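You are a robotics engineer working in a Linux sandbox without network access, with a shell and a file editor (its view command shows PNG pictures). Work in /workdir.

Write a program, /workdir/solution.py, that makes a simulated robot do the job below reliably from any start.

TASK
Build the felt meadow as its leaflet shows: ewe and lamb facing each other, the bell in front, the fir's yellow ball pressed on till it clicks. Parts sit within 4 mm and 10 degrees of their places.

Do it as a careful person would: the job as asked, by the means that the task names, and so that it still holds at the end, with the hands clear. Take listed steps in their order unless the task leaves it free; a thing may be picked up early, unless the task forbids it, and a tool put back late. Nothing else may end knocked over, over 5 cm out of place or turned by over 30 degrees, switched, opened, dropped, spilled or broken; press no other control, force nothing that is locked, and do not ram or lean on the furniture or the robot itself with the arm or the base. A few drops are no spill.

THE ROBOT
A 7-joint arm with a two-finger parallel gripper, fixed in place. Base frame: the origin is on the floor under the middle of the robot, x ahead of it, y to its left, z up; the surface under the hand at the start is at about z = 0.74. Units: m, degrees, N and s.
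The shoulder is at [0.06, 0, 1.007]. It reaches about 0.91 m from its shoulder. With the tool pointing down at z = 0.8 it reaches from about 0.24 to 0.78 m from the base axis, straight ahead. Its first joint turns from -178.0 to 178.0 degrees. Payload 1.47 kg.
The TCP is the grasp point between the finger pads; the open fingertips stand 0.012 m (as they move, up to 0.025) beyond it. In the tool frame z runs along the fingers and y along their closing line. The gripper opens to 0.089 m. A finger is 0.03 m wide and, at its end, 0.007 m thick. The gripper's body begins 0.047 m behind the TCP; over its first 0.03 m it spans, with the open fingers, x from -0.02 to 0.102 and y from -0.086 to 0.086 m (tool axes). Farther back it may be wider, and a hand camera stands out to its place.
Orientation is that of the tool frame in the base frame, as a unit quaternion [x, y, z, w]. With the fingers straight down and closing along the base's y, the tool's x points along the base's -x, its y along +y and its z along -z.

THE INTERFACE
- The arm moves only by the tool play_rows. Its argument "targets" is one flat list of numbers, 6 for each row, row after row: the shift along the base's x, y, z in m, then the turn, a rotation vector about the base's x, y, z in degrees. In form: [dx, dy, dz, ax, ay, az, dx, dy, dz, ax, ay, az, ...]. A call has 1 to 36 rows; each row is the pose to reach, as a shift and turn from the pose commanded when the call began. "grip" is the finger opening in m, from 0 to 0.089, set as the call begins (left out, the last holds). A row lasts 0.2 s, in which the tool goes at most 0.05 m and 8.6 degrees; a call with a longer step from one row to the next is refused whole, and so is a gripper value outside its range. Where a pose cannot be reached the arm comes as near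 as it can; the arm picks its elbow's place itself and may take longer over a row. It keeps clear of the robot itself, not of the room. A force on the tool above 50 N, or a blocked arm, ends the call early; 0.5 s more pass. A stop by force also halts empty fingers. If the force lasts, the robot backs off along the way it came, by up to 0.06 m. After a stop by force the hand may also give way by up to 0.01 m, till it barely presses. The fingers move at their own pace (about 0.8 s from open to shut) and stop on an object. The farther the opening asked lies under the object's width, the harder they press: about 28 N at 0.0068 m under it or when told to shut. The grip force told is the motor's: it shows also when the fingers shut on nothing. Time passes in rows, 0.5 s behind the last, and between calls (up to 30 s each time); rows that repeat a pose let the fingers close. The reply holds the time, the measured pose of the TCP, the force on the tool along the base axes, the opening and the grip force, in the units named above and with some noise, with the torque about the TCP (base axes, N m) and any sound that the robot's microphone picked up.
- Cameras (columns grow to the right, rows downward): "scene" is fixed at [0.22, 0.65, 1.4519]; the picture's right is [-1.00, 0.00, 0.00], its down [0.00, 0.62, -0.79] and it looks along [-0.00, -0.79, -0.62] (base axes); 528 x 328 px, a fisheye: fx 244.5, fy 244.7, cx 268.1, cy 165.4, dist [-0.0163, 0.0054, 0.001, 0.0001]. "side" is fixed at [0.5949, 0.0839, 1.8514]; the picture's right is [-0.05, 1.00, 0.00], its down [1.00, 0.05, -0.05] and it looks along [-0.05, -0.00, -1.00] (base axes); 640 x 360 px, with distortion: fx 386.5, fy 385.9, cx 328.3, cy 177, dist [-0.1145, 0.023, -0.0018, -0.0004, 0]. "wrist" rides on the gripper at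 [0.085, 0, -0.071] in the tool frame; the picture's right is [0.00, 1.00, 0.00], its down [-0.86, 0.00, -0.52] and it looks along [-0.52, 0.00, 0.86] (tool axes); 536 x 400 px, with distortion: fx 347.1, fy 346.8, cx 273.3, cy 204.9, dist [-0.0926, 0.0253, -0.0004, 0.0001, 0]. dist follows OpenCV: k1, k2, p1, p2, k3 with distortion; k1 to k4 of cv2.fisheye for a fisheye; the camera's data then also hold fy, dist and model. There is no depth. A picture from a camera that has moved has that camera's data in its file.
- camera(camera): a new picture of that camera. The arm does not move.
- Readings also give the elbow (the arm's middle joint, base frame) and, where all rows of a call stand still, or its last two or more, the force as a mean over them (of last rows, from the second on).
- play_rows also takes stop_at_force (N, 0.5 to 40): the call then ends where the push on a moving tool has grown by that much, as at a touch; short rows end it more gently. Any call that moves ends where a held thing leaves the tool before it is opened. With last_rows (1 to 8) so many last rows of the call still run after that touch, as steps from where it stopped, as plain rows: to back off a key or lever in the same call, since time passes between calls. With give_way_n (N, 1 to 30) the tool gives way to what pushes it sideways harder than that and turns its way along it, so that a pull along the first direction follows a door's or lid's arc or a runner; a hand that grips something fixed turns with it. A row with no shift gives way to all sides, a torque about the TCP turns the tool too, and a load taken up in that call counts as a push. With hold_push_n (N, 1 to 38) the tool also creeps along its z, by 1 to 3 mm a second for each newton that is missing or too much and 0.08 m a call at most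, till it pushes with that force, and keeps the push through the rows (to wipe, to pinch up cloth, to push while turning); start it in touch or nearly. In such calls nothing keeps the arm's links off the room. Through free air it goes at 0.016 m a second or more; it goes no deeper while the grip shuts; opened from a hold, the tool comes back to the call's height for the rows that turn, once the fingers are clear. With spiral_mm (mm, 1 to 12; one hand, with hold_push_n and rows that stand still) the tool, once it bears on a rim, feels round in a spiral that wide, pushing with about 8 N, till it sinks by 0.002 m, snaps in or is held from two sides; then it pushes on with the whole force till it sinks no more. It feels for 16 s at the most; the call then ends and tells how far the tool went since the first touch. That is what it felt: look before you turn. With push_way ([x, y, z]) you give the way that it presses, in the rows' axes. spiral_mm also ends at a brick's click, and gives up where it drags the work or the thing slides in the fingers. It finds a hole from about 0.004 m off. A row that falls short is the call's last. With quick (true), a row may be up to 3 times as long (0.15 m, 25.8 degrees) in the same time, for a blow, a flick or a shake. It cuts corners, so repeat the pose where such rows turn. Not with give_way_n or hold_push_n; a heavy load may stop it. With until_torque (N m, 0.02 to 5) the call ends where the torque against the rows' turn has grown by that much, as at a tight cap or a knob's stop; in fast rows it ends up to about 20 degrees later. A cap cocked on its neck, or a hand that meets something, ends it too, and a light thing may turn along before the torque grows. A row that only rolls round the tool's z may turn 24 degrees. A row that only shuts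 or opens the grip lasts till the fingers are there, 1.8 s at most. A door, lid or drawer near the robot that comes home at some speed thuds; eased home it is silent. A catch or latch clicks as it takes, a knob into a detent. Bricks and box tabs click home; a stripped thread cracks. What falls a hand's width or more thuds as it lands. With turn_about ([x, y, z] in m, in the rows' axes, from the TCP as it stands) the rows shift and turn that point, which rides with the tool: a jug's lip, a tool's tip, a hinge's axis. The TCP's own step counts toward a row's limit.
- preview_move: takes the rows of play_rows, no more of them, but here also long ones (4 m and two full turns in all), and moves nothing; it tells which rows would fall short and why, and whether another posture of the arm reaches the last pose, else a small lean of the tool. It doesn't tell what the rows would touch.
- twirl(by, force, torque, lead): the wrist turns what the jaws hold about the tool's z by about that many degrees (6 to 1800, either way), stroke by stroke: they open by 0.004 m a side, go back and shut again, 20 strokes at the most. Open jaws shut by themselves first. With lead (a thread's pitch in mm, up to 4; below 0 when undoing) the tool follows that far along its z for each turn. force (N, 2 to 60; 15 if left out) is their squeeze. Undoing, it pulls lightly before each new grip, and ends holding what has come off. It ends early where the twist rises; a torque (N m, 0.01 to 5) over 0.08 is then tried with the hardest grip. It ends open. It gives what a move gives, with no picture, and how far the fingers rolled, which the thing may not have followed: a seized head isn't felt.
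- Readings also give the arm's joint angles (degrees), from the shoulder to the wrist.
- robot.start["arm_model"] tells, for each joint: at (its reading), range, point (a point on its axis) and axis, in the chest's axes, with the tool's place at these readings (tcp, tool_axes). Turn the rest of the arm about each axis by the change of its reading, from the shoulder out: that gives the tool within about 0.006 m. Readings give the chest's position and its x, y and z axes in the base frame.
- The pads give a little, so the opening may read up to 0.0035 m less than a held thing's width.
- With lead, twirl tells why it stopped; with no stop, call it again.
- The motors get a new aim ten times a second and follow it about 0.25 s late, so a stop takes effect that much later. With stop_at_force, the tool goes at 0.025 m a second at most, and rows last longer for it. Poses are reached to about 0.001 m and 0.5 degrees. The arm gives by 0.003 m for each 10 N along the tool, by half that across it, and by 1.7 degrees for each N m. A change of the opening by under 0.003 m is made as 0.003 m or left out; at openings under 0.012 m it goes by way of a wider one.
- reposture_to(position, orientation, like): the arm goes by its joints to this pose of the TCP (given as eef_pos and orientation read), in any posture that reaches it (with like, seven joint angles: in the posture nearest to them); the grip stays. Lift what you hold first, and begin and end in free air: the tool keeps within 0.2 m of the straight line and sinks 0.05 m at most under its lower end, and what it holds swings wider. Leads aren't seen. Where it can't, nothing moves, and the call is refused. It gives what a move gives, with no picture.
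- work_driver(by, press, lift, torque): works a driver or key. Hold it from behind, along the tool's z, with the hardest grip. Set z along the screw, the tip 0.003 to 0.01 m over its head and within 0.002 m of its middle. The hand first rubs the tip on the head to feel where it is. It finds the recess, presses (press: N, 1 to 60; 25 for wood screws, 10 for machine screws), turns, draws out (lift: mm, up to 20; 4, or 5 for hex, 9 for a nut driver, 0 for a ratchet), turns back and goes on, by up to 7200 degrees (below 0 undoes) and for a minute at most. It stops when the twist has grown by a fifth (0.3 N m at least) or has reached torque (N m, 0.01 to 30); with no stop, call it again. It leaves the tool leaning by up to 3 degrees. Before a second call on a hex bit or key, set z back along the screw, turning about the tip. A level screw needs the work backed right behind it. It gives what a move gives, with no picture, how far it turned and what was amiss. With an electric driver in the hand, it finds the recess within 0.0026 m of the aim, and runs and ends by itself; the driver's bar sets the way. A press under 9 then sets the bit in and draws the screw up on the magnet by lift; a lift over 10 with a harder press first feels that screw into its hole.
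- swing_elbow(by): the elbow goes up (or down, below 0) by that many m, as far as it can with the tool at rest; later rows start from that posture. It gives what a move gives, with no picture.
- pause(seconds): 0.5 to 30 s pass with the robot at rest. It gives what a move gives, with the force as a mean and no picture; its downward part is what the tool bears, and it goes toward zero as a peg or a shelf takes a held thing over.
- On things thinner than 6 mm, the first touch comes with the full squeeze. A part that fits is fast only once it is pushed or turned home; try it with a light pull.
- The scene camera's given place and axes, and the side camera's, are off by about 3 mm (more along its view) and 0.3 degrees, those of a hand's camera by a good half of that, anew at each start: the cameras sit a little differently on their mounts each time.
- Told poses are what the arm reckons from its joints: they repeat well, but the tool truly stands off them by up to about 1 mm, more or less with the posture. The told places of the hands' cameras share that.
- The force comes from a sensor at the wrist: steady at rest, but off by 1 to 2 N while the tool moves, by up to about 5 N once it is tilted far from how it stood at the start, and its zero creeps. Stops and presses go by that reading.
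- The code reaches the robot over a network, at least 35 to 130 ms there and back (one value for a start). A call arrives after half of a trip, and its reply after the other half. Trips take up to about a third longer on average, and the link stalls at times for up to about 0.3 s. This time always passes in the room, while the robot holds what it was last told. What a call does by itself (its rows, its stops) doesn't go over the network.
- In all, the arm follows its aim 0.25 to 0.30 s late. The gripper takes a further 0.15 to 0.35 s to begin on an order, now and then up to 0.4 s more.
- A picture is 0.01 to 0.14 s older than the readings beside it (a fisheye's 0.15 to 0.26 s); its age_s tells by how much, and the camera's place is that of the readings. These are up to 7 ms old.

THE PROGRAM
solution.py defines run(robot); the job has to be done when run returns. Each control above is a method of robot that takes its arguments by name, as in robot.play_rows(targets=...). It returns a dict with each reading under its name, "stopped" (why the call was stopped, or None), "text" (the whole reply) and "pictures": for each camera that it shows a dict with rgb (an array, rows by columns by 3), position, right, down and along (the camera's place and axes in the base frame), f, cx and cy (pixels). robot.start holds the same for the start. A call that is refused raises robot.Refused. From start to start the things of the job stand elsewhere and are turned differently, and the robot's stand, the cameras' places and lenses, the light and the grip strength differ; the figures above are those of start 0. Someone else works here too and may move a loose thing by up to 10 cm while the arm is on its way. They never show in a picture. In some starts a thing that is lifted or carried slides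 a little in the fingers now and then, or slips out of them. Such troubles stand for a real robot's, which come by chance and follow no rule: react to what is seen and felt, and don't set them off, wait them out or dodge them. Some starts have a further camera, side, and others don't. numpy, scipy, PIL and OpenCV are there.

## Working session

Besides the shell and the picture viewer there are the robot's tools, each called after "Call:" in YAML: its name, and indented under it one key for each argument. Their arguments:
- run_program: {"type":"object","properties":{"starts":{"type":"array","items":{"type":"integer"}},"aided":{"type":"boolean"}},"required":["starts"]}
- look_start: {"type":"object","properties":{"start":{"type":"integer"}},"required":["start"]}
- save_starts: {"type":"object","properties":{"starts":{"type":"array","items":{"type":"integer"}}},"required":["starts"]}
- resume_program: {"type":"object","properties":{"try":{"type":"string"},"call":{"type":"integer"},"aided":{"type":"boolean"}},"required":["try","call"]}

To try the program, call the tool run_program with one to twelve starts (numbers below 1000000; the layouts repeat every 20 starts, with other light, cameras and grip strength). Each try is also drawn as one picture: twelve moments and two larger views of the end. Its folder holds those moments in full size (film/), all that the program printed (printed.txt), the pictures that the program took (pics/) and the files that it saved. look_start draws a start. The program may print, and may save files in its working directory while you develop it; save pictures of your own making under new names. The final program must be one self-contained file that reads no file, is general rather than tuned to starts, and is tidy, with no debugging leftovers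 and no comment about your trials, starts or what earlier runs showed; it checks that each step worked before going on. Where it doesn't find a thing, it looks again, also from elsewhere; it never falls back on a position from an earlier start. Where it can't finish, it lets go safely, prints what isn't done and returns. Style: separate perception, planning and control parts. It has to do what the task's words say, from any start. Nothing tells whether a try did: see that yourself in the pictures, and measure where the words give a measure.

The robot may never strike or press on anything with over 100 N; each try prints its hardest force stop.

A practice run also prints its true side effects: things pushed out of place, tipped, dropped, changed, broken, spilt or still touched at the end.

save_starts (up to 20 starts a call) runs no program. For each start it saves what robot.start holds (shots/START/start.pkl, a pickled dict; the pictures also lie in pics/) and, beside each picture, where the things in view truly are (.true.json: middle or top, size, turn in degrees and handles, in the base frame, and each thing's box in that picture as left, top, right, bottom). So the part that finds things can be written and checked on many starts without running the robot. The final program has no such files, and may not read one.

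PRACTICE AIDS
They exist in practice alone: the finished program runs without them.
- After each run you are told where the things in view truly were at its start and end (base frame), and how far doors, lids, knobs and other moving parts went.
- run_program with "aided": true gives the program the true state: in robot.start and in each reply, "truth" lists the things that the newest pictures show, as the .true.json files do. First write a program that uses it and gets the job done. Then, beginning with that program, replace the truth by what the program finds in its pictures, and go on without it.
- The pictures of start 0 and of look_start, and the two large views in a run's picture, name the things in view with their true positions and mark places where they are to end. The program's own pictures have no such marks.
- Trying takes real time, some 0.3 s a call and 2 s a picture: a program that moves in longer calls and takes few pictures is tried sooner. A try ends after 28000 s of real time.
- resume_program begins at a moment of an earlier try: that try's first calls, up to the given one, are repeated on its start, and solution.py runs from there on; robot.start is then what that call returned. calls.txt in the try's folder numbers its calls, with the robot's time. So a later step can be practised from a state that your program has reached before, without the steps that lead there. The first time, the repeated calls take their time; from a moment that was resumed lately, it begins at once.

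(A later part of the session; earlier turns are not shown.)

```bash
cd /workdir; for s in 29 69 2 4 11 16; do stat -c '%y' runs/020_start$s/log.txt; done; cat > dev/lg.sh <<'E'
#!/bin/bash
# lg.sh run from-pattern lines
sed -n "/$2/,\$p" /workdir/runs/$1/log.txt | head -${3:-40} | sed -e 's/ \+/ /g' -e 's/\[ /[/g' -e 's/ \]/]/g' -e 's/touches(above end)/T/' | cut -c1-${4:-150}
E
chmod +x dev/lg.sh; dev/lg.sh 020_start4 "update ewe's body" 120
```

```text
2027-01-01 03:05:59.387669706 +0000
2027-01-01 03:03:19.455471421 +0000
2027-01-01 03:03:22.952664730 +0000
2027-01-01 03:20:28.303509024 +0000
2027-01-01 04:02:29.463773522 +0000
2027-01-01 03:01:33.467467547 +0000
[284s c191] v34 update ewe's body True d[1. 0.1 0.6] tilt0 m0.97/0.96/0.89 TRUE[0.1 1.4 -0.5] tilt0 yaw-0
[288s c193] v35 update ewe's body True d[-0.4 -0.7 -0.2] tilt0 m0.97/0.95/0.76 m0.94/0.94/0.85 TRUE[0.5 2.1 -0.2] tilt0 yaw-0
[300s c199] TAKE ewe's body h0 at[0. 0. 9.2] ang[87.5 0. -0.] w52.7 gf28.1
[302s c201] v36 held d[0.3 1.9 0.4] r[-1.8 0.2 -0.6] m0.66/0.79/0.25 TRUE[-0.6 -1.7 -0.3] tilt1 yaw-1
[302s c201] v36 base d[-0.1 -0.5 0.] r[-0. 0. -0.] m0.32/0.97/0.86
[309s c204] insert True short0.0 T[4.8] ang[90.9 -0.1 -1.5] F[-0.3 0.2 0.6]
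[315s c209] v37 seated ewe's body [1.2 -0.1 0.7] m0.96/0.96/0.89 TRUE[1.2 1.4 -1.4] tilt0 yaw-1
[319s c211] v38 update lamb's body True d[0.5 -0.6 0.6] tilt0 m0.94/0.94/0.78 TRUE[1.7 1.9 -0.4] tilt0 yaw1
[323s c213] v39 update lamb's body True d[-0.8 0.9 -0.3] tilt0 m0.94/0.92/0.54 m0.96/0.97/0.85 TRUE[2.4 1. -0.1] tilt0 yaw1
[336s c222] TAKE lamb's body h0 at[0. 0. 12.8] ang[102. -0. -0.] w40.1 gf27.2
[339s c224] v40 held d[0.9 2. -1.] r[0.3 -0.1 0.3] m0.77/0.93/0.83 TRUE[-0.8 -2.4 1.] tilt0 yaw1
[339s c224] v40 base d[0.1 -0.8 0.] r[0. -0. -0.] m0.43/0.98/0.88
[348s c229] insert True short0.0 T[12.6, 5.6] ang[74.3 -0.3 -0.2] F[0. -0.2 1.]
[355s c234] v41 seated lamb's body [1.9 -0.7 1.] m0.94/0.93/0.88 TRUE[2.6 1.1 -1.5] tilt0 yaw0
[357s c236] v42 update tail pompom True d[0.9 0. 0.] tilt0 m1.00/0.95/0.96 TRUE[0.9 1.7 0.7] tilt0
[361s c238] v43 update tail pompom True d[-0.4 0.6 0.] tilt0 m1.00/0.94/0.78 m1.00/0.99/0.93 TRUE[1.3 1. 0.6] tilt0
Trouble with the tail pompom: the grip on the tail pompom is not as planned
[375s c248] v44 update tail pompom True d[0.1 -0.8 -0.] tilt0 m1.00/0.94/0.96 TRUE[1.2 0.8 0.7] tilt0
[379s c250] v45 update tail pompom True d[-0.2 1. 0.] tilt0 m1.00/0.91/0.68 m1.00/0.99/0.93 TRUE[1.4 -0.2 0.6] tilt0
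[388s c256] TAKE tail pompom h0 at[-8. 0. 20.7] ang[-67.7 0. 0.] w15.3 gf1.9
[390s c258] v46 held d[-0.3 -0.2 -0.6] r[-0. 0. 0.] m0.80/0.19/0.50 TRUE[0.2 0.1 -0.2] tilt2
Trouble with the tail pompom: the tail pompom is not in the hand as planned
[399s c263] PARKED
[402s c265] v47 update tail pompom True d[-0.1 -1.7 1.2] tilt0 m1.00/0.97/0.96 TRUE[0.9 1.1 0.7] tilt0
[404s c267] v48 update tail pompom True d[0.2 0.7 0.] tilt0 m1.00/0.95/0.83 m1.00/0.98/0.96 TRUE[0.7 0.4 0.6] tilt0
[417s c276] TAKE tail pompom h0 at[8. 0. 20.7] ang[-46. 7.5 -0.] w14.3 gf2.3
[418s c278] v49 held d[0.2 -0.5 0.5] r[-0. 0. 0.] m0.79/0.80/0.53 TRUE[0.2 0.3 -0.8] tilt1
[418s c278] v49 base d[-1.1 2.3 0.3] r[-0.2 0.6 0.1] m0.77/0.97/0.92
[426s c282] insert True short0.0 T[3.7] ang[-55.3 7.1 -0.5] F[-0.2 0.1 1.]
[431s c286] v50 seated tail pompom [1.9 0.5 0.6] m1.00/0.98/0.55 TRUE[1.2 -0.7 -0.5] tilt0
[434s c288] v51 update collar True d[0.1 1.2 0.] tilt1 m0.98/0.91/0.84 TRUE[2.7 -0.4 -0.2] tilt0 yaw0
Trouble with the collar: the grip on the collar is not as planned
[444s c297] v52 update collar True d[-0.3 -0.1 0.] tilt1 m0.97/0.91/0.83 TRUE[2. -0.2 -0.2] tilt0 yaw0
Trouble with the collar: the grip on the collar is not as planned
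[456s c307] v53 update collar True d[-0.9 0. 0.1] tilt1 m0.98/0.92/0.84 TRUE[2. -1.1 -0.3] tilt0 yaw0
Trouble with the collar: the grip on the collar is not as planned
[467s c317] v54 update collar True d[-0.1 0.3 0.] tilt1 m0.98/0.92/0.85 TRUE[2.2 -1.3 -0.3] tilt0 yaw-0
[476s c323] TAKE collar h0 at[4. -0. 20.4] ang[-56.6 0.7 0.7] w24.5 gf27.9
[478s c325] v55 held d[-0.1 -0.7 0.6] r[0. 0.4 0.5] m0.86/0.72/0.47 TRUE[-2.4 -0.6 -0.6] tilt1 yaw-21
[478s c325] v55 base d[0.1 -0.5 -0.1] r[-0. -0.4 0.7] m0.86/0.97/0.92
[549s c372] insert False short0.0 T[22.3, 22.3, 23.0, 23.0, 23.0, 23.0, 23.4, 23.4, 23.3, 23.3, 23.1, 23.1, 23.1, 23.1, 23.2, 23.1, 23.2, 23.1, 23.2, 
[550s c374] v56 held d[-0.4 0.2 0.3] r[0. 0.1 -0.3] m0.87/0.73/0.48 TRUE[-1.4 -0.6 -0.8] tilt1 yaw-20
[550s c374] v56 base d[0.8 -0.6 -0.] r[-0. -0. 0.9] m0.87/0.97/0.92
[625s c424] insert False short0.0 T[22.8, 22.4, 22.8, 22.7, 21.9, 22.0, 22.9, 22.9, 23.0, 23.1, 23.0, 22.9, 22.9, 23.0, 22.9, 22.9, 22.9, 22.9, 22.9, 
[626s c426] v57 held d[-0.1 -0.2 0.4] r[-0. -0.5 0.2] m0.87/0.72/0.47 TRUE[-1.8 -0.7 -0.9] tilt1 yaw-20
[626s c426] v57 base d[-0.4 0.6 -0.1] r[0. 0. 0.6] m0.86/0.97/0.91
[700s c474] insert False short0.0 T[21.3, 21.7, 21.7, 21.8, 22.6, 22.6, 22.7, 22.7, 22.8, 22.5, 21.6, 21.5, 22.3, 22.4, 22.4, 22.4, 22.7, 22.6, 22.8, 
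Trouble with the collar: the collar does not go in
[709s c479] PARKED
[711s c481] v58 update collar True d[1.1 -0.2 1.9] tilt7 m1.00/0.90/0.88 TRUE[0.4 -0.5 -0.6] tilt0 yaw1
[714s c483] v59 update collar True d[-0.5 0.3 -0.7] tilt0 m1.00/0.87/0.77 m0.97/0.88/0.83 TRUE[0.9 -0.9 0.] tilt0 yaw1
[726s c492] TAKE collar h0 at[0. 0. 21.9] ang[-55.7 -0. 0.] w24.1 gf27.8
[728s c494] v60 held d[0.6 -0.6 0.9] r[0.1 -1.2 -0.] m0.84/0.81/0.68 TRUE[-1.9 1.3 -1.1] tilt0 yaw0
[728s c494] v60 base d[-0.4 0.2 -0.5] r[-0.2 -0.1 -0.3] m0.86/0.97/0.90
[738s c500] insert True short0.0 T[4.6] ang[-93.7 -1.2 0.3] F[-0.2 0.1 0.7]
[743s c504] v61 seated collar [0.9 -1.4 1.2] m0.70/0.95/0.89 TRUE[1.7 -1.1 -0.4] tilt0 yaw-0
[746s c506] v62 update ewe's head True d[1.2 -0.1 -1.9] tilt48 m0.94/0.97/0.86 TRUE[1. 0.8 -0.4] tilt48 yaw2
[750s c508] v63 update ewe's head True d[-0.9 -0.1 0.2] tilt57 m0.91/0.97/0.59 m0.96/0.97/0.67 TRUE[1.9 1. -0.6] tilt48 yaw-1
[760s c514] TAKE ewe's head h1 at[0. -0. 18.4] ang[121.2 -17.3 15.] w43.2 gf27.3
[768s c518] PARKED
[771s c520] v64 update ewe's head True d[-2.2 0.9 -3.4] tilt0 m0.99/0.95/0.87 TRUE[0.5 0.9 0.1] tilt0 yaw1
[774s c522] v65 update ewe's head True d[-0.4 0.8 0.4] tilt0 m0.99/0.95/0.63 m1.00/0.96/0.80 TRUE[0.9 0.2 -0.3] tilt0 yaw0
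[784s c528] TAKE ewe's head h0 at[-11.5 0. 15.8] ang[-18.4 0. -0.] w26.9 gf27.9
[789s c530] v66 held d[0.2 2.1 -1.1] r[-0.1 -0.5 1.9] m0.70/0.90/0.42 TRUE[-0.7 -2.1 1.2] tilt0 yaw2
[789s c530] v66 base d[0.2 -2.4 -0.4] r[0.1 -0.2 -0.3] m0.67/0.90/0.85
[796s c534] insert True short0.0 T[6.9] ang[81.9 -0.7 -0.4] F[0. 0.2 0.6]
[802s c539] v67 seated ewe's head [1.4 -0.8 2.3] m0.99/0.95/0.81 TRUE[1.8 1.9 -0.1] tilt0 yaw2
[805s c541] v68 update lamb's head True d[0.5 0.2 0.] tilt0 m0.98/0.94/0.90 TRUE[0.1 1.6 -0.6] tilt0 yaw-0
[809s c543] v69 update lamb's head True d[-0.6 0.7 -0.] tilt0 m0.98/0.91/0.61 m1.00/0.96/0.93 TRUE[0.7 0.8 -0.6] tilt0 yaw-0
[818s c549] TAKE lamb's head h0 at[11.5 0. 15.9] ang[-55. -0. 0.] w22.8 gf27.9
[824s c551] v70 held d[0.4 2.1 -0.4] r[-0.1 0.9 0.4] m0.70/0.90/0.87 TRUE[-1.2 -2.9 0.2] tilt1 yaw0
[824s c551] v70 base d[-1.5 -0.7 -0.2] r[-0.8 -0.1 0.] m0.96/0.97/0.84
[830s c554] insert True short0.0 T[5.8] ang[80. 1.1 -0.2] F[-0.7 0. 0.7]
[836s c559] v71 seated lamb's head [1.2 -0.5 1.8] m0.97/0.90/0.85 TRUE[0.7 2.8 -1.6] tilt0 yaw-0
[839s c561] v72 update trunk True d[0.2 -0.2 -0.] tilt0 m0.89/0.89/0.89 TRUE[1.7 1.7 -0.5] tilt0
[851s c570] TAKE trunk h0 at[0. 0. 6.7] ang[21.2 0.2 -0.2] w8.2 gf28.0
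[854s c572] v73 held d[0. 1.6 0.4] r[-0.3 -0.1 -0.] m0.86/0.59/0.74 TRUE[0.9 -1.8 -0.4] tilt1
[854s c572] v73 base d[1.4 -0.1 0.1] r[0. 0. -0.] m0.63/0.96/0.74
[866s c579] insert True short0.0 T[16.0, 16.1, 3.5] ang[23.5 -0.3 0.] F[-0.1 0.2 0.4]
[872s c584] v74 seated trunk [1.1 -1.9 0.7] m0.90/0.77/0.86 TRUE[1. 0.9 -2.2] tilt0
[876s c586] v75 update largest tier True d[-0.2 -0.2 0.2] tilt0 m1.00/0.98/0.87 TRUE[1.5 1.6 -0.1] tilt0
[878s c588] v76 update largest tier True d[-0. 0.1 0.1] tilt0 m1.00/0.98/0.86 m1.00/0.98/0.77 TRUE[1.5 1.5 -0.2] tilt0
[889s c595] TAKE largest tier h0 at[0. 0. 17.3] ang[41.3 0. -0.] w57.1 gf27.7
[891s c597] v77 held d[0.3 1.9 0.] r[0.3 -3.6 0.] m0.98/0.93/0.79 TRUE[0.4 -2.2 0.2] tilt1
[891s c597] v77 base d[-0.5 -2.4 -0.] r[0.8 -0.2 0.] m0.86/0.81/0.83
[903s c601] insert True short23.8 T[] ang[39.6 -2.9 0.2] F[-0.3 0.1 -0.2]
[909s c605] v78 seated largest tier [2. 2.5 1.1] m0.90/0.97/0.92 TRUE[0.8 2.2 -0.3] tilt0
[912s c607] v79 update large tier True d[1.1 -2. 3.6] tilt2 m1.00/0.97/0.91 TRUE[0.2 3.7 -3.5] tilt0
[914s c609] v80 update large tier True d[-0.9 1.5 -3.3] tilt0 m1.00/0.97/0.80 m1.00/0.98/0.76 TRUE[1.1 2.2 -0.3] tilt0
[924s c616] TAKE large tier h0 at[0. 0. 18.8] ang[47.1 0. 0.] w49.0 gf27.4
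[926s c618] v81 held d[-0.6 1.3 0.3] r[0.2 -2.8 0.] m0.98/0.90/0.75 TRUE[0. -2.2 -0.1] tilt1
[926s c618] v81 base d[0.1 0.4 0.] r[-0.2 0. -0.] m0.44/0.99/0.92
[938s c622] insert True short1.5 T[] ang[38.7 -2.3 0.3] F[-0.4 -0.1 0.1]
[943s c626] v82 seated large tier [1.1 0.7 1.2] m0.88/0.98/0.59 
[952s c628] v83 update small tier True d[-1.3 -1.7 3.5] tilt20 m1.00/0.92/0.88 
[965s c631] v84 update small tier True d[1.6 3. -4.] tilt21 m1.00/0.94/0.80 m1.00/0.98/0.88 
[984s c638] TAKE small tier h0 at[-11.5 0. 20.] ang[45.2 -31.9 -3.3] w38.8 gf27.6
[991s c642] PARKED
[996s c644] v85 update small tier True d[2. 0.2 4.1] tilt2 m1.00/0.95/0.88 
[998s c646] v86 update small tier True d[-1.4 -1.3 -4.7] tilt0 m1.00/0.96/0.79 m1.00/0.96/0.86 
[1007s c652] TAKE small tier h0 at[0. 0. 20.] ang[-24.8 0. -0.] w40.1 gf27.8
[1009s c654] v87 held d[0. 0.4 0.9] r[0.3 0.5 -0.] m0.97/0.95/0.91 
[1009s c654] v87 base d[0.8 0.6 0.] r[-0.3 0.4 0.] m0.36/0.98/0.91
[1020s c658] insert True short0.0 T[5.1] ang[-21.1 1. -0.] F[-0.4 0.2 0.6]
[1026s c662] v88 seated small tier [0.8 1.9 1.1] m0.85/0.97/0.57 
[1028s c664] v89 update smallest tier True d[3.7 1. 4.8] tilt3 m1.00/0.92/0.88 
[1031s c666] v90 update smallest tier True d[-2.3 -1.6 -4.7] tilt0 m1.00/0.92/0.81 m1.00/0.94/0.88 
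[1040s c672] TAKE smallest tier h0 at[0. 0. 20.6] ang[34.1 -0. 0.] w29.9 gf28.0
[1043s c674] v91 held d[-1.5 0.7 0.8] r[0.2 0.5 0.] m0.97/0.90/0.92 
[1043s c674] v91 base d[-0.8 -0.5 0.] r[0.2 -0.3 -0.] m0.28/0.99/0.95
[1053s c679] insert True short0.0 T[5.0] ang[-6.5 0.8 0.2] F[-0.1 0.2 1.]
[1058s c683] v92 seated smallest tier [0.6 1.4 1.4] m0.83/0.96/0.54 
[1062s c685] v93 update yellow ball True d[0.6 -0.4 -0.] tilt0 m1.00/0.96/0.98 
[1064s c687] v94 update yellow ball True d[0.2 0.2 -0.] tilt0 m1.00/0.96/0.97 m1.00/0.97/0.98 
[1072s c693] TAKE yellow ball h0 at[0. 0. 19.1] ang[-26. 0. -0.] w19.7 gf1.8
[1075s c695] v95 held d[-0.7 0.3 0.9] r[-0. 0. 0.] m0.86/0.77/0.60 
[1075s c695] v95 base d[0.7 0.3 0.] r[-0.1 0.3 -0.] m0.17/0.98/0.95
[1084s c700] insert False short0.0 T[12.2] ang[-21.4 0.9 -0.1] F[-0.3 0. -0.3]
[1085s c702] v96 held d[-0.4 -0.1 -0.8] r[0. 0. 0.] m0.85/0.47/0.27 
[1085s c702] v96 base d[-0.1 1.2 0.] r[-0.5 -0.1 -0.] m0.17/0.98/0.97
```

```bash
cd /workdir; dev/lg.sh 020_start4 "v96 base" 12; echo; echo == 29; dev/lg.sh 020_start29 "update tail" 30 130; echo == 2;  dev/lg.sh 020_start2 "update tail" 10; echo == 11; dev/lg.sh 020_start11 "update brown" 22 190; echo == 16; head -1 runs/020_start16/log.txt;  dev/lg.sh 020_start16 "update lamb" 8
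```

```text
[1085s c702] v96 base d[-0.1 1.2 0.] r[-0.5 -0.1 -0.] m0.17/0.98/0.97
[1091s c705] insert True short0.2 T[] ang[-21.4 1.5 0.1] F[-0.4 -0.1 2.2]
[1096s c709] v97 seated yellow ball [1.7 4.2 0.7] m1.00/0.99/0.89 
[1109s c719] HEARD : snap
[1110s c720] pressed True
[1113s c722] v98 seated yellow ball [0.3 0.6 0.] m1.00/0.98/0.95 
The meadow is built.
[1113s c722] END cpu 71

== 29
[463s c294] v44 update tail pompom True d[0.1 -0.3 0.] tilt0 m1.00/0.99/0.94 TRUE[0.8 1.2 1.] tilt0
[465s c296] v45 update tail pompom True d[-0. -0.5 0.] tilt0 m1.00/0.99/0.87 m1.00/0.99/0.96 TRUE[0.9 1.7 1.] tilt0
Trouble with the tail pompom: stopped in row 1: the held thing left the tool; the commanded pose is now the measured one
[479s c305] v46 update tail pompom True d[-6.1 23.3 3.6] tilt36 m1.00/0.89/0.92 TRUE[0.9 1.3 -2.6] tilt168
[482s c307] v47 update tail pompom True d[-0.4 0.7 -3.6] tilt0 m1.00/0.83/0.67 m1.00/0.89/0.87 TRUE[1.4 0.6 1.] tilt168
[492s c313] TAKE tail pompom h0 at[0. 0. 22.] ang[71.3 0. 0.] w15.1 gf2.3
[495s c315] v48 held d[-0.2 0.4 -0.5] r[0. -0. -0.] m0.84/0.20/0.37 TRUE[0.1 -0.4 -0.1] tilt171
Trouble with the tail pompom: the tail pompom is not in the hand as planned
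[502s c320] PARKED
[508s c323] v49 update tail pompom True d[9.1 4.6 -19.] tilt68 m1.00/0.92/0.98 TRUE[-2.1 0.4 -1.9] tilt127
[512s c325] v50 update tail pompom True d[-2.9 -0.7 -2.9] tilt0 m1.00/0.89/0.80 m1.00/0.91/0.89 TRUE[0.8 1. 1.] tilt127
[524s c332] TAKE tail pompom h0 at[0. 0. 22.] ang[19.9 0. -0.] w14.8 gf2.3
[526s c334] v51 held d[-0.3 0.5 -1.3] r[0. 0. -0.] m0.80/0.07/0.43 TRUE[-0.5 0.4 0.6] tilt138
Trouble with the tail pompom: the tail pompom is not in the hand as planned
[539s c342] HEARD : thud
[545s c347] v54 update tail pompom True d[-1. -0.2 0.] tilt0 m1.00/0.90/0.92 TRUE[1.9 1.2 1.] tilt168
[549s c349] v55 update tail pompom True d[0.2 1.3 0.] tilt0 m1.00/0.85/0.57 m1.00/0.81/0.86 TRUE[1.7 -0.1 1.] tilt168
Trouble with the tail pompom: stopped in row 3: the held thing left the tool; the commanded pose is now the measured one
[570s c363] v58 update tail pompom True d[-0.9 -1. 0.] tilt0 m1.00/0.94/0.90 TRUE[2.2 1.9 1.] tilt168
[575s c365] v59 update tail pompom False 
Trouble with the tail pompom: the tail pompom is not where it was
[580s c368] v60 update tail pompom True d[0.4 -1.1 3.2] tilt41 m1.00/0.89/0.97 TRUE[0. 1.1 -2.2] tilt168
[585s c370] v61 update tail pompom False 
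Trouble with the tail pompom: the tail pompom is not where it was
[592s c373] v62 update tail pompom True d[2.3 0.7 0.] tilt36 m1.00/0.92/0.96 TRUE[-0.2 0.4 -2.2] tilt168
[598s c375] v63 update tail pompom False 
Trouble with the tail pompom: the tail pompom is not where it was
[603s c378] v64 update tail pompom True d[0.6 -0.5 -0.3] tilt52 m1.00/0.90/0.97 TRUE[0.9 3.1 -2.1] tilt168
[606s c380] v65 update tail pompom True d[-0.3 3.5 -3.1] tilt0 m1.00/0.88/0.84 m1.00/0.85/0.88 TRUE[1.1 -0.4 1.] tilt168
[616s c386] TAKE tail pompom h0 at[-4. 0. 20.7] ang[69.6 -0. 0.] w15.6 gf1.9
== 2
[460s c291] v44 update tail pompom True d[0.6 0.7 0.] tilt0 m1.00/0.99/0.93 TRUE[0.1 -1.4 0.3] tilt0
[462s c293] v45 update tail pompom True d[0.2 -0.1 0.] tilt0 m1.00/0.99/0.91 m1.00/0.98/0.94 TRUE[-0.1 -1.4 0.3] tilt0
[472s c300] TAKE tail pompom h0 at[0. 0. 20.7] ang[-15.6 0. 0.] w15.6 gf1.4
[474s c302] v46 held d[0.2 0.4 0.6] r[0. 0. 0.] m0.86/0.21/0.62 TRUE[-1.5 -1.1 0.] tilt1
[474s c302] v46 base d[0.2 0.2 -0.1] r[-0.2 0. 0.1] m0.97/0.96/0.92
[480s c305] insert True short1.4 T[] ang[-6.7 -0.8 -0.5] F[0.5 0.3 -0.4]
[486s c309] v47 seated tail pompom [0.4 -1.8 0.1] m1.00/1.00/0.31 TRUE[-1.2 -0.9 -0.8] tilt0
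Trouble with the tail pompom: the tail pompom does not sit in its place
[500s c316] v50 update tail pompom False 
Trouble with the tail pompom: the tail pompom is not where it was
== 11
[248s c159] v24 update brown leg True d[0.2 0.6 -0.1] tilt1 m0.88/0.94/0.95 TRUE[-0.1 -0.2 0.5] tilt0
[260s c168] TAKE brown leg h0 at[0. 0. 16.8] ang[-43.7 1.2 -0.] w9.2 gf28.0
[262s c170] v25 held d[-0.1 0.2 -1.] r[-0.1 0.8 0.] m0.89/0.39/0.78 TRUE[-0.2 0.2 0.2] tilt2
[262s c170] v25 base d[-0.4 0.4 -0.1] r[-0. 0. 0.3] m0.61/0.95/0.86
[272s c176] insert True short0.0 T[5.5] ang[-40. 1.2 -0.3] F[-0.6 0.3 0.3]
[278s c181] v26 seated brown leg [0.5 -1.6 0.5] m0.81/0.45/0.77 TRUE[-0.2 0.5 -1.2] tilt0
Trouble with the brown leg: the brown leg does not sit in its place
[281s c184] v27 update brown leg True d[0.6 -0.4 -0.1] tilt1 m0.92/0.88/0.93 TRUE[-0.7 0.8 0.4] tilt0
[290s c190] TAKE brown leg h0 at[0. 0. 16.8] ang[11.2 0.9 -0.3] w9.2 gf28.1
[292s c192] v28 held d[0. 1.2 0.1] r[-0.2 0.4 0.] m0.85/0.28/0.61 TRUE[-0.7 -1.4 -0.3] tilt2
[292s c192] v28 base d[0.3 -0.9 -0.2] r[-0. 0. 0.2] m0.68/0.96/0.86
[360s c239] insert False short0.0 T[12.4, 23.3, 46.3, 46.3, 46.4, 46.3, 46.5, 46.5, 46.4, 46.4, 46.6, 46.6, 46.5, 46.7, 46.5, 46.5, 46.4, 46.3, 46.3, 46.3, 46.2, 46.5, 46.5, 46.3, 46.4, 46.4
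[362s c241] v29 held d[-0. 0. 0.1] r[0.2 0. -0.] m0.84/0.22/0.67 TRUE[0.2 -1.2 -0.1] tilt1
[362s c241] v29 base d[0.2 -0.5 -0.2] r[-0. 0. 0.2] m0.68/0.96/0.86
[430s c288] insert False short0.0 T[12.3, 23.3, 46.2, 46.1, 46.1, 46.1, 46.2, 45.9, 46.0, 45.9, 46.2, 46.0, 45.9, 45.9, 46.0, 46.0, 46.0, 45.9, 46.0, 45.9, 45.9, 45.9, 45.9, 45.9, 46.1, 46.1
[432s c290] v30 held d[-0.3 -0.1 0.1] r[0.1 -1.1 -0.] m0.86/0.22/0.59 TRUE[-0.3 -1.6 -0.5] tilt2
[432s c290] v30 base d[0.3 -0.5 -0.2] r[-0. 0. 0.2] m0.68/0.96/0.86
[500s c337] insert False short0.0 T[11.8, 22.8, 45.8, 45.8, 45.7, 45.9, 45.9, 45.7, 45.9, 45.9, 45.9, 45.9, 46.0, 46.0, 45.9, 45.8, 46.0, 45.6, 45.9, 45.8, 45.9, 45.8, 46.0, 45.8, 45.9, 45.8
Trouble with the brown leg: the brown leg does not go in
[510s c342] PARKED
[514s c344] v31 update brown leg True d[0.3 0.6 -0.1] tilt1 m0.89/0.90/0.94 TRUE[-0.3 0. 0.5] tilt0
[524s c352] TAKE brown leg h0 at[0. 0. 16.8] ang[-38.2 1.1 -0.1] w9.2 gf27.9
== 16
[28s c19] stock ewe's b [-324  123] t0; lamb's  [ 363 -161] t92; largest [311  35] t0; large t [ 189 -175] t17; ewe's h [-297   24] t0; lamb's  [-242  -74] t0; small t [346 139] t0; smalles [202  58] t1; yellow  [283 -59] t0; tail po [-304  -94] t0 | on stands 10 mount [ 1.5  0.1 -2. ]
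[343s c232] v38 update lamb's body False 
Trouble with the lamb's body: the lamb's body is not where it was
[358s c239] v41 update lamb's body False 
Trouble with the lamb's body: the lamb's body is not where it was
[371s c246] v44 update lamb's body True d[-1.7 -0.4 2.4] tilt6 m0.94/0.83/0.42 TRUE[1. 1. -1.4] tilt15 yaw6
[374s c248] v45 update lamb's body False 
Trouble with the lamb's body: the lamb's body is not where it was
[400s c265] v53 update lamb's body True d[3.2 0.3 -0.2] tilt15 m0.94/0.97/0.85 TRUE[-1.3 1.8 -1.6] tilt15 yaw0
```

```bash
cd /workdir && ls && cat mk.sh && wc -l src/*.py && cat src/00_head.py src/10_parts.py
```

```text
data
dev
mk.sh
pics
runs
shots
solution.py
src
start0
tmp
#!/bin/bash
cd /workdir; if [ "$1" = final ]; then cat src/*.py > solution.py; else cat src/*.py dev/trace.py > solution.py; fi; python -c "exec(open('solution.py').read())" && wc -l solution.py
   76 src/00_head.py
  278 src/10_parts.py
  471 src/20_vision.py
  104 src/25_scene.py
  366 src/30_plan.py
   87 src/40_arm.py
  343 src/50_job.py
 1725 total
"""Builds the felt meadow: ewe, lamb and fir on the green slab.

Lengths are in mm and angles in degrees; a pose is a 4 x 4 matrix in the robot's base frame.
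The file has five sections: the parts, perception, planning, control and the job itself.
"""
from dataclasses import dataclass, field
from functools import lru_cache
from itertools import product

import cv2
import numpy as np
from scipy import ndimage
from scipy.spatial import ConvexHull
from scipy.spatial.transform import Rotation

UP = np.array([0.0, 0.0, 1.0])


class Trouble(Exception):
    """A step did not go as planned; the job looks again and goes on from what it sees."""


def pose(at=(0, 0, 0), rot=np.eye(3)):
    """One pose, or a stack of them."""
    out = np.zeros(np.broadcast_shapes(np.shape(at)[:-1], rot.shape[:-2]) + (4, 4))
    out[..., :3, :3], out[..., :3, 3], out[..., 3, 3] = rot, at, 1
    return out


def turn(axis, degrees):
    return Rotation.from_rotvec(np.multiply.outer(np.radians(degrees), axis)).as_matrix()


def carry(by, points):
    """The points, moved by a pose."""
    return np.asarray(points, float) @ by[:3, :3].T + by[:3, 3]


def shifted(start, by):
    return pose(start[..., :3, 3] + by, start[..., :3, :3])


def raised(start, by):
    return shifted(start, np.multiply.outer(by, UP))


def inverse(of):
    return np.linalg.inv(of)


def unit(vector):
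    return vector / np.maximum(np.linalg.norm(vector, axis=-1, keepdims=True), 1e-9)


def wrap(degrees):
    return (degrees + 180) % 360 - 180


def heading(vector):
    return np.degrees(np.arctan2(vector[..., 1], vector[..., 0]))


def angle_between(a, b):
    return np.degrees(np.arccos(np.clip((unit(a) * unit(b)).sum(-1), -1, 1)))


def gap(a, b):
    """The distance between two poses' origins."""
    return float(np.linalg.norm(a[:3, 3] - b[:3, 3]))


def swing(a, b):
    """The turn from one pose to another, as a rotation vector."""
    return Rotation.from_matrix(b[..., :3, :3] @ np.swapaxes(a[..., :3, :3], -1, -2)).as_rotvec(degrees=True)


# ---------------------------------------------------------------------------------------------
# The parts: what they look like, where they may be held and where the leaflet puts them.
# A part's origin is the middle of its underside; z is up and x is the way an animal faces.
# ---------------------------------------------------------------------------------------------

TABLE_TOP, MAT_TOP, SLAB_HEIGHT = 740.0, 749.0, 23.0
HOLE_DEPTH = 13.0


def oval(size, at, power=(2.0, 2.0), taper=0.0, steps=16):
    """Points on a superellipsoid, cut off flat at z = 0."""
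    u, v = np.meshgrid(np.linspace(-np.pi / 2, np.pi / 2, steps // 2 + 1),
                       np.linspace(0, 2 * np.pi, steps, endpoint=False))
    ray = np.stack([np.sin(u), np.cos(u) * np.cos(v), np.cos(u) * np.sin(v)], -1).reshape(-1, 3)
    along, around = power
    girth = (abs(ray[:, 1:]) ** around).sum(1) ** (along / around)
    points = ray * (abs(ray[:, :1]) ** along + girth[:, None]) ** (-1 / along)
    points[:, 1] *= 1 - taper * points[:, 0]
    return np.maximum(points * size + at, [-np.inf, -np.inf, 0])


def lathe(profile, at=(0, 0), steps=32):
    """Points on a round body from its (radius, height) profile."""
    angle = np.linspace(0, 2 * np.pi, steps, endpoint=False)
    return np.vstack([np.c_[at[0] + r * np.cos(angle), at[1] + r * np.sin(angle), np.full(steps, z)]
                      for r, z in profile])


def square(profile, at=(0, 0)):
    """Points on a square post from its (half width, height) profile."""
    return np.array([[at[0] + i * w, at[1] + j * w, z] for w, z in profile for i in (-1, 1) for j in (-1, 1)])


def box(xs, ys, zs):
    return np.array(list(product(xs, ys, zs)), float)


class Piece:
    """A convex piece of a part. One that faces a way is a flat mark on the part, such as a hole."""

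    def __init__(self, points, colours, faces=None, weight=1.0):
        self.colours, self.weight = tuple(colours.split()), weight
        self.faces = None if faces is None else np.array(faces, float)
        if faces is not None:
            points = np.vstack([points, points - 0.1 * self.faces])
        self.hull = ConvexHull(points)
        self.corners = points[self.hull.vertices]
        self.planes = np.unique(self.hull.equations.round(6), axis=0)
        self.middle = (points.min(0) + points.max(0)) / 2
        self.radius = np.linalg.norm(points - self.middle, axis=1).max()

    def entry(self, start, way, grown=0.0):
        """How far along its way each ray enters the piece; infinite where it misses."""
        start, way = np.broadcast_arrays(start, way)
        out = np.full(len(way), np.inf)
        near = np.linalg.norm(np.cross(self.middle - start, way), axis=1) < self.radius + 2 * grown
        slope = way[near] @ self.planes[:, :3].T + 1e-12
        reach = (grown - self.planes[:, 3] - start[near] @ self.planes[:, :3].T) / slope
        first, last = np.where(slope < 0, reach, -np.inf).max(1), np.where(slope > 0, reach, np.inf).min(1)
        out[near] = np.where(first < last, first, np.inf)
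        return out

    def covers(self, points):
        return (points @ self.planes[:, :3].T + self.planes[:, 3]).max(1) < (0.0 if self.faces is None else 0.5)

    def dots(self, count):
        """Points spread over the surface, their normals, and the area that each stands for."""
        triangles = self.hull.points[self.hull.simplices]
        areas = np.linalg.norm(np.cross(*(triangles[:, 1:] - triangles[:, :1]).transpose(1, 0, 2)), axis=1) / 2
        order = np.lexsort((heading(triangles.mean(1)), (triangles.mean(1)[:, 2] / 3).round()))
        chosen = order[np.searchsorted(np.cumsum(areas[order]), (np.arange(count) + 0.5) / count * areas.sum())]
        mix = np.random.default_rng(0).dirichlet([1, 1, 1], count)
        return (np.einsum("nk,nkd->nd", mix, triangles[chosen]), self.hull.equations[chosen, :3],
                np.full(count, areas.sum() / count))


@dataclass(eq=False)
class Hold:
    """A way to grip a part: where the pads meet it and how wide it is there."""
    at: tuple
    width: float
    bites: tuple                # how far the fingertips may reach past that place, best first
    ways: tuple = ()            # headings of the closing line in the part; any, if none is given
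    squeeze: float = None       # soft parts are held at this much under their width, others firmly


@dataclass(eq=False)
class Part:
    name: str
    pieces: list
    holds: list = field(default_factory=list)
    round: bool = False
    reversible: bool = False    # the same when turned over
    paint: object = None        # gives the colours of a point on the first piece, where they vary

    def __post_init__(self):
        self.corners = np.vstack([piece.corners for piece in self.pieces])
        self.middle = self.pieces[0].middle
        self.radius = np.linalg.norm(self.corners - self.middle, axis=1).max()
        self.height = self.corners[:, 2].max()
        self.colours = self.pieces[0].colours
        dots, self.palette = [], []
        for piece in self.pieces:
            points, normals, areas = piece.dots(360 if piece is self.pieces[0] else 50)
            bare = np.ones(len(points), bool) if piece.faces is None else normals @ piece.faces > 0.9
            for other in self.pieces:
                if other is not piece and piece.faces is None:
                    bare &= ~other.covers(points)
            for point, normal, area in zip(points[bare], normals[bare], areas[bare]):
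                painted = self.paint and piece is self.pieces[0]
                colours = tuple(self.paint(point).split()) if painted else piece.colours
                if colours not in self.palette:
                    self.palette.append(colours)
                dots.append([*point, *normal, area * piece.weight, self.palette.index(colours)])
        dots = np.array(dots, np.float32)
        self.dots, self.normals, self.areas, self.shades = dots[:, :3], dots[:, 3:6], dots[:, 6], dots[:, 7].astype(int)


def four(half_x, half_y, at=(0, 0)):
    return [(at[0] + i * half_x, at[1] + j * half_y) for i in (-1, 1) for j in (-1, 1)]


def hole(radius, z, at=(0, 0), faces=1, weight=2.0):
    return Piece(lathe([(radius, z)], at, 24), "shade dark", (0, 0, faces), weight)


def socket(z, at=(0, 0), faces=1):
    return Piece(square([(4.1, z)], at), "shade dark brown wood", (0, 0, faces), 2.0)


def leg(name, colour, radius, length, width, bite):
    profile = [(radius - 1.8, 0), (radius, 1.8), (radius, length - 1.8), (radius - 1.8, length)]
    return Part(name, [Piece(lathe(profile, steps=20), colour)],
                [Hold((0, 0, length - 7), width, (bite, 7, 4))], round=True, reversible=True)


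def neck(x, seat, top, half):
    return Piece(square([(half, seat), (half, top - 0.8), (half - 0.8, top)], (x, 0)), "wood", weight=4.0)


def head(name, size, power, taper, level, ear, eye, colour, curls, width):
    pieces = [Piece(oval(size, (0, 0, level), power, taper, 28), f"{colour} {curls}"), socket(0, (-8.8, 0), -1)]
    for side in (-1, 1):
        pieces.append(Piece(oval((4.6, 8.5, 2.5), np.multiply(ear, (1, side, 1))), colour, weight=1.5))
        pieces.append(Piece(oval((1.6, 1.6, 1.6), np.multiply(eye, (1, side, 1)), steps=10), "white", weight=3.0))

    def paint(point):
        if point[2] > 1.75 * level and -14 < point[0] < -4:
            return curls
        return f"{colour} {curls}" if point[2] > 1.4 * level and point[0] < 4 else colour

    cheeks = Hold((-1, 0, level), width, (9, 5), (90, -90))
    ends = Hold((0, 0, level), 2 * size[0], (8, 5), (0, 180))
    brow = Hold((3, 0, level + 2), width - 0.7, (7, 4), (90, -90))
    ears = Hold((ear[0], 0, ear[2]), 2 * (ear[1] + 8.7), (7,), (90, -90))
    return Part(name, pieces, [cheeks, ends, brow, ears], paint=paint)


def tier(name, rim, top, width):
    profile = [(rim - 1.2, 0), (rim, 1.5), (rim - 0.4, 7), (top, 20)]
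    return Part(name, [Piece(lathe(profile, steps=40), "fir"), hole(4.3, 20), hole(4.3, 0, faces=-1)],
                [Hold((0, 0, 5.5), width, (4, 2.5))], round=True)


def ball(name, colour, radius, level, bore):
    return Part(name, [Piece(oval((radius,) * 3, (0, 0, level), steps=28), colour), hole(bore, 0, faces=-1, weight=3.0)],
                [Hold((0, 0, level), 2 * radius, (level - 1.5, 3), squeeze=3.2)], round=True)


EWE_AT, LAMB_AT, FIR_AT = (-90, 20), (35, -40), (112, 35)
EWE_HOLES, LAMB_HOLES = four(23, 13.5, EWE_AT), four(17.48, 10.26, LAMB_AT)
SLAB_HOLES = np.array(EWE_HOLES + LAMB_HOLES + [FIR_AT])
SLAB = Part("slab", [Piece(np.vstack([lathe([(22, 22.5), (22, SLAB_HEIGHT)], at, 16) for at in four(135, 55)]), "grass", weight=0.3),
                     Piece(np.vstack([lathe([(25, 0), (25, 22)], at, 16) for at in four(135, 55)]), "grass wood brown", weight=0)]
            + [hole(radius, SLAB_HEIGHT, at) for radius, at in zip([5.5] * 4 + [4.6] * 4 + [5.0], SLAB_HOLES)])
BLACK_LEG = leg("black leg", "dark", 5.25, 52, 10.8, 11)
BROWN_LEG = leg("brown leg", "brown", 4.4, 42, 9.2, 8)
EWE = Part("ewe's body",
           [Piece(oval((46.4, 28, 27.1), (0, 0, 25.4), (3.18, 3.17), steps=32), "white"), neck(27, 52.6, 71.5, 3.76),
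            Piece(lathe([(2.55, 49.3), (2.55, 58.1), (1.8, 58.9)], (-34.2, 0), 12), "wood", weight=4.0),
            Piece(lathe([(10.1, 43), (10.1, 52.6)], (27, 0), 16), "white")]
           + [hole(5.8, 0, at, -1) for at in four(23, 13.5)],
           [Hold((0, 0, 25.4), 52.4, (13, 8), (90, -90))])
LAMB = Part("lamb's body",
            [Piece(oval((35.7, 21.3, 20.3), (0, 0, 19.7), (3.04, 3.31), steps=32), "beige"), neck(20.5, 39.9, 51.7, 3.6),
             Piece(oval((5.5, 4.5, 7.8), (-35.5, 0, 26.6)), "beige", weight=2.0),
             Piece(lathe([(10.6, 31), (10.6, 39.9)], (20.5, 0), 16), "beige")]
            + [hole(4.9, 0, at, -1) for at in four(17.48, 10.26)],
            [Hold((0, 0, 19.7), 40.0, (11, 7), (90, -90))])
EWE_HEAD = head("ewe's head", (21.9, 13.0, 14.9), (2.53, 2.64), 0.11, 13.2, (-12, 18.5, 19.4), (6.15, 11.0, 18.7),
                "dark", "white", 26.8)
LAMB_HEAD = head("lamb's head", (19.0, 11.4, 13.65), (2.49, 2.45), 0.12, 11.8, (-12, 16.6, 17), (6, 9.9, 17),
                 "brown", "beige", 22.8)
COLLAR = Part("collar", [Piece(lathe([(12.6, 0), (13.8, 1.4), (13.8, 6.6), (12.6, 8)]), "red"), socket(8), socket(0, faces=-1),
                         Piece(oval((3.3, 3.3, 3.3), (17.7, 0, 4)), "yellow cloth wood", weight=4.0)],
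              [Hold((0, 0, 5), 24.0, (4.5, 3), (90, -90, 70, -70, 110, -110))], reversible=True)
POMPOM = ball("tail pompom", "white", 9.0, 5.8, 3.0)
BALL = ball("yellow ball", "yellow cloth", 11.0, 7.3, 4.2)
TIERS = [tier("largest tier", 29, 14.8, 57.2), tier("large tier", 24.5, 13.1, 48.4),
         tier("small tier", 20, 11.1, 38.8), tier("smallest tier", 15.5, 8.9, 30.4)]
TRUNK = Part("trunk", [Piece(lathe([(2.4, 0), (4.04, 1.65), (4.04, 125.35), (2.4, 127)], steps=16), "wood"),
                       Piece(lathe([(8.7, 14.4), (8.7, 34.6)], steps=20), "brown")],
             [Hold((0, 0, 105), 8.0, (18, 8, 4))], round=True)

# The purple board on which the kit is laid out, with its racks for the legs and two stands.
BOARD = Part("board", [Piece(box((-360, 360), (-170, 170), (0, 9)), "mat"),
                       Piece(box((-175, -15), (-124, -96), (9, 23)), "wood"),
                       Piece(box((15, 175), (-124, -96), (9, 23)), "wood"),
                       Piece(box((216, 244), (-54, -26), (9, 26)), "wood"),
                       Piece(lathe([(9, 9), (9, 16)], (-225, 25)), "wood", weight=0)])
STANDS = {BLACK_LEG: [pose((x, -110, 13)) for x in (-161, -117, -73, -29)],
          BROWN_LEG: [pose((x, -110, 13)) for x in (29, 73, 117, 161)],
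          TRUNK: [pose((230, -40, 13))],
          COLLAR: [pose((-225, 25, 16), turn(UP, 10))]}


@dataclass(eq=False)
class Seat:
    """A place that the leaflet gives to a part."""
    part: Part
    base: Part
    at: np.ndarray              # the part's pose on its base
    depth: float                # how far it sinks after it first meets the base
    enough: float               # how far in it must be before it may be let go
    mouth: tuple = (0, 0, 0)    # the point of the part that meets the base


SEATS = [
    *(Seat(BLACK_LEG, SLAB, pose((*at, SLAB_HEIGHT - HOLE_DEPTH)), HOLE_DEPTH, 6) for at in EWE_HOLES),
    *(Seat(BROWN_LEG, SLAB, pose((*at, SLAB_HEIGHT - HOLE_DEPTH)), HOLE_DEPTH, 6) for at in LAMB_HOLES),
    Seat(EWE, SLAB, pose((*EWE_AT, 53)), 9, 6),
    Seat(LAMB, SLAB, pose((*LAMB_AT, 43), turn(UP, 180)), 9, 6),
    Seat(POMPOM, EWE, pose((-34.2, 0, 49.3)), 9.6, 6),
    Seat(COLLAR, EWE, pose((27, 0, 52.6)), 18.9, 10),
    Seat(EWE_HEAD, EWE, pose((35.8, 0, 60.6)), 10.9, 7, (-8.8, 0, 0)),
    Seat(LAMB_HEAD, LAMB, pose((29.3, 0, 39.9)), 11.8, 7, (-8.8, 0, 0)),
    Seat(TRUNK, SLAB, pose((*FIR_AT, SLAB_HEIGHT - HOLE_DEPTH)), HOLE_DEPTH, 9),
    *(Seat(part, TRUNK, pose((0, 0, z)), 127 - z, 22) for part, z in zip(TIERS, (36.5, 56.5, 76.5, 96.5))),
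    Seat(BALL, TRUNK, pose((0, 0, 117)), 10, 3),
]

# The hand, in the tool frame.
CAMERA_AT = np.array([85.0, 0.0, -71.0])
CAMERA_DIP = 58.85
WIDEST = 88.0
PAD = 15.5                      # half the width of a finger


def fingertip(opening):
    """How far the fingertips stand beyond the TCP; they swing forward as they close."""
    return np.sqrt(55.0 ** 2 - (opening / 2 - 8.935) ** 2) - 30.04


def fingers(opening):
    """The corner points of each finger's end, its root and its link to the palm."""
    y, z = opening / 2, fingertip(opening)
    end = np.vstack([box((-12, 12), (y, y + 7), (z,)), box((-PAD, PAD), (y, y + 7.5), (z - 2,)),
                     box((-PAD, PAD), (y, y + 15), (z - 38,))])
    root = np.vstack([box((-PAD, PAD), (y, y + 15), (z - 38,)), box((-17, 17), (y + 4, y + 29), (z - 58,))])
    link = np.vstack([box((-19, 19), (y + 4, y + 33), (z - 58, z - 66)), box((-19, 19), (14, 44), (-85,))])
    return [points * (1, side, 1) for side in (-1, 1) for points in (end, root, link)]



# The rest of the hand: palm, camera, cable box, body and wrist.
HAND = [box((-20, 20), (-45, 45), (-47, -85)), box((20, 108), (-24, 24), (-58, -100)),
        box((-62, -40), (-30, 30), (-88, -130)), lathe([(42, -77), (42, -190)], steps=12),
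        lathe([(50, -190), (50, -350)], steps=12)]


def furniture(x, y):
    """The heights of what stands round the board, in its frame: leaflet, laundry, cabinet and wall."""
    leaflet = np.where(abs(x) < 260, np.clip((y - 190) / 0.6, 0, 290), 0)
    laundry = np.clip(1.2 * (-418 - x), 0, 95)
    walls = (x > 405) & (y > 140) | (x > 472) & (y > -80) | (y > 390)
    return TABLE_TOP + np.maximum(leaflet, laundry) + 2000 * walls
```

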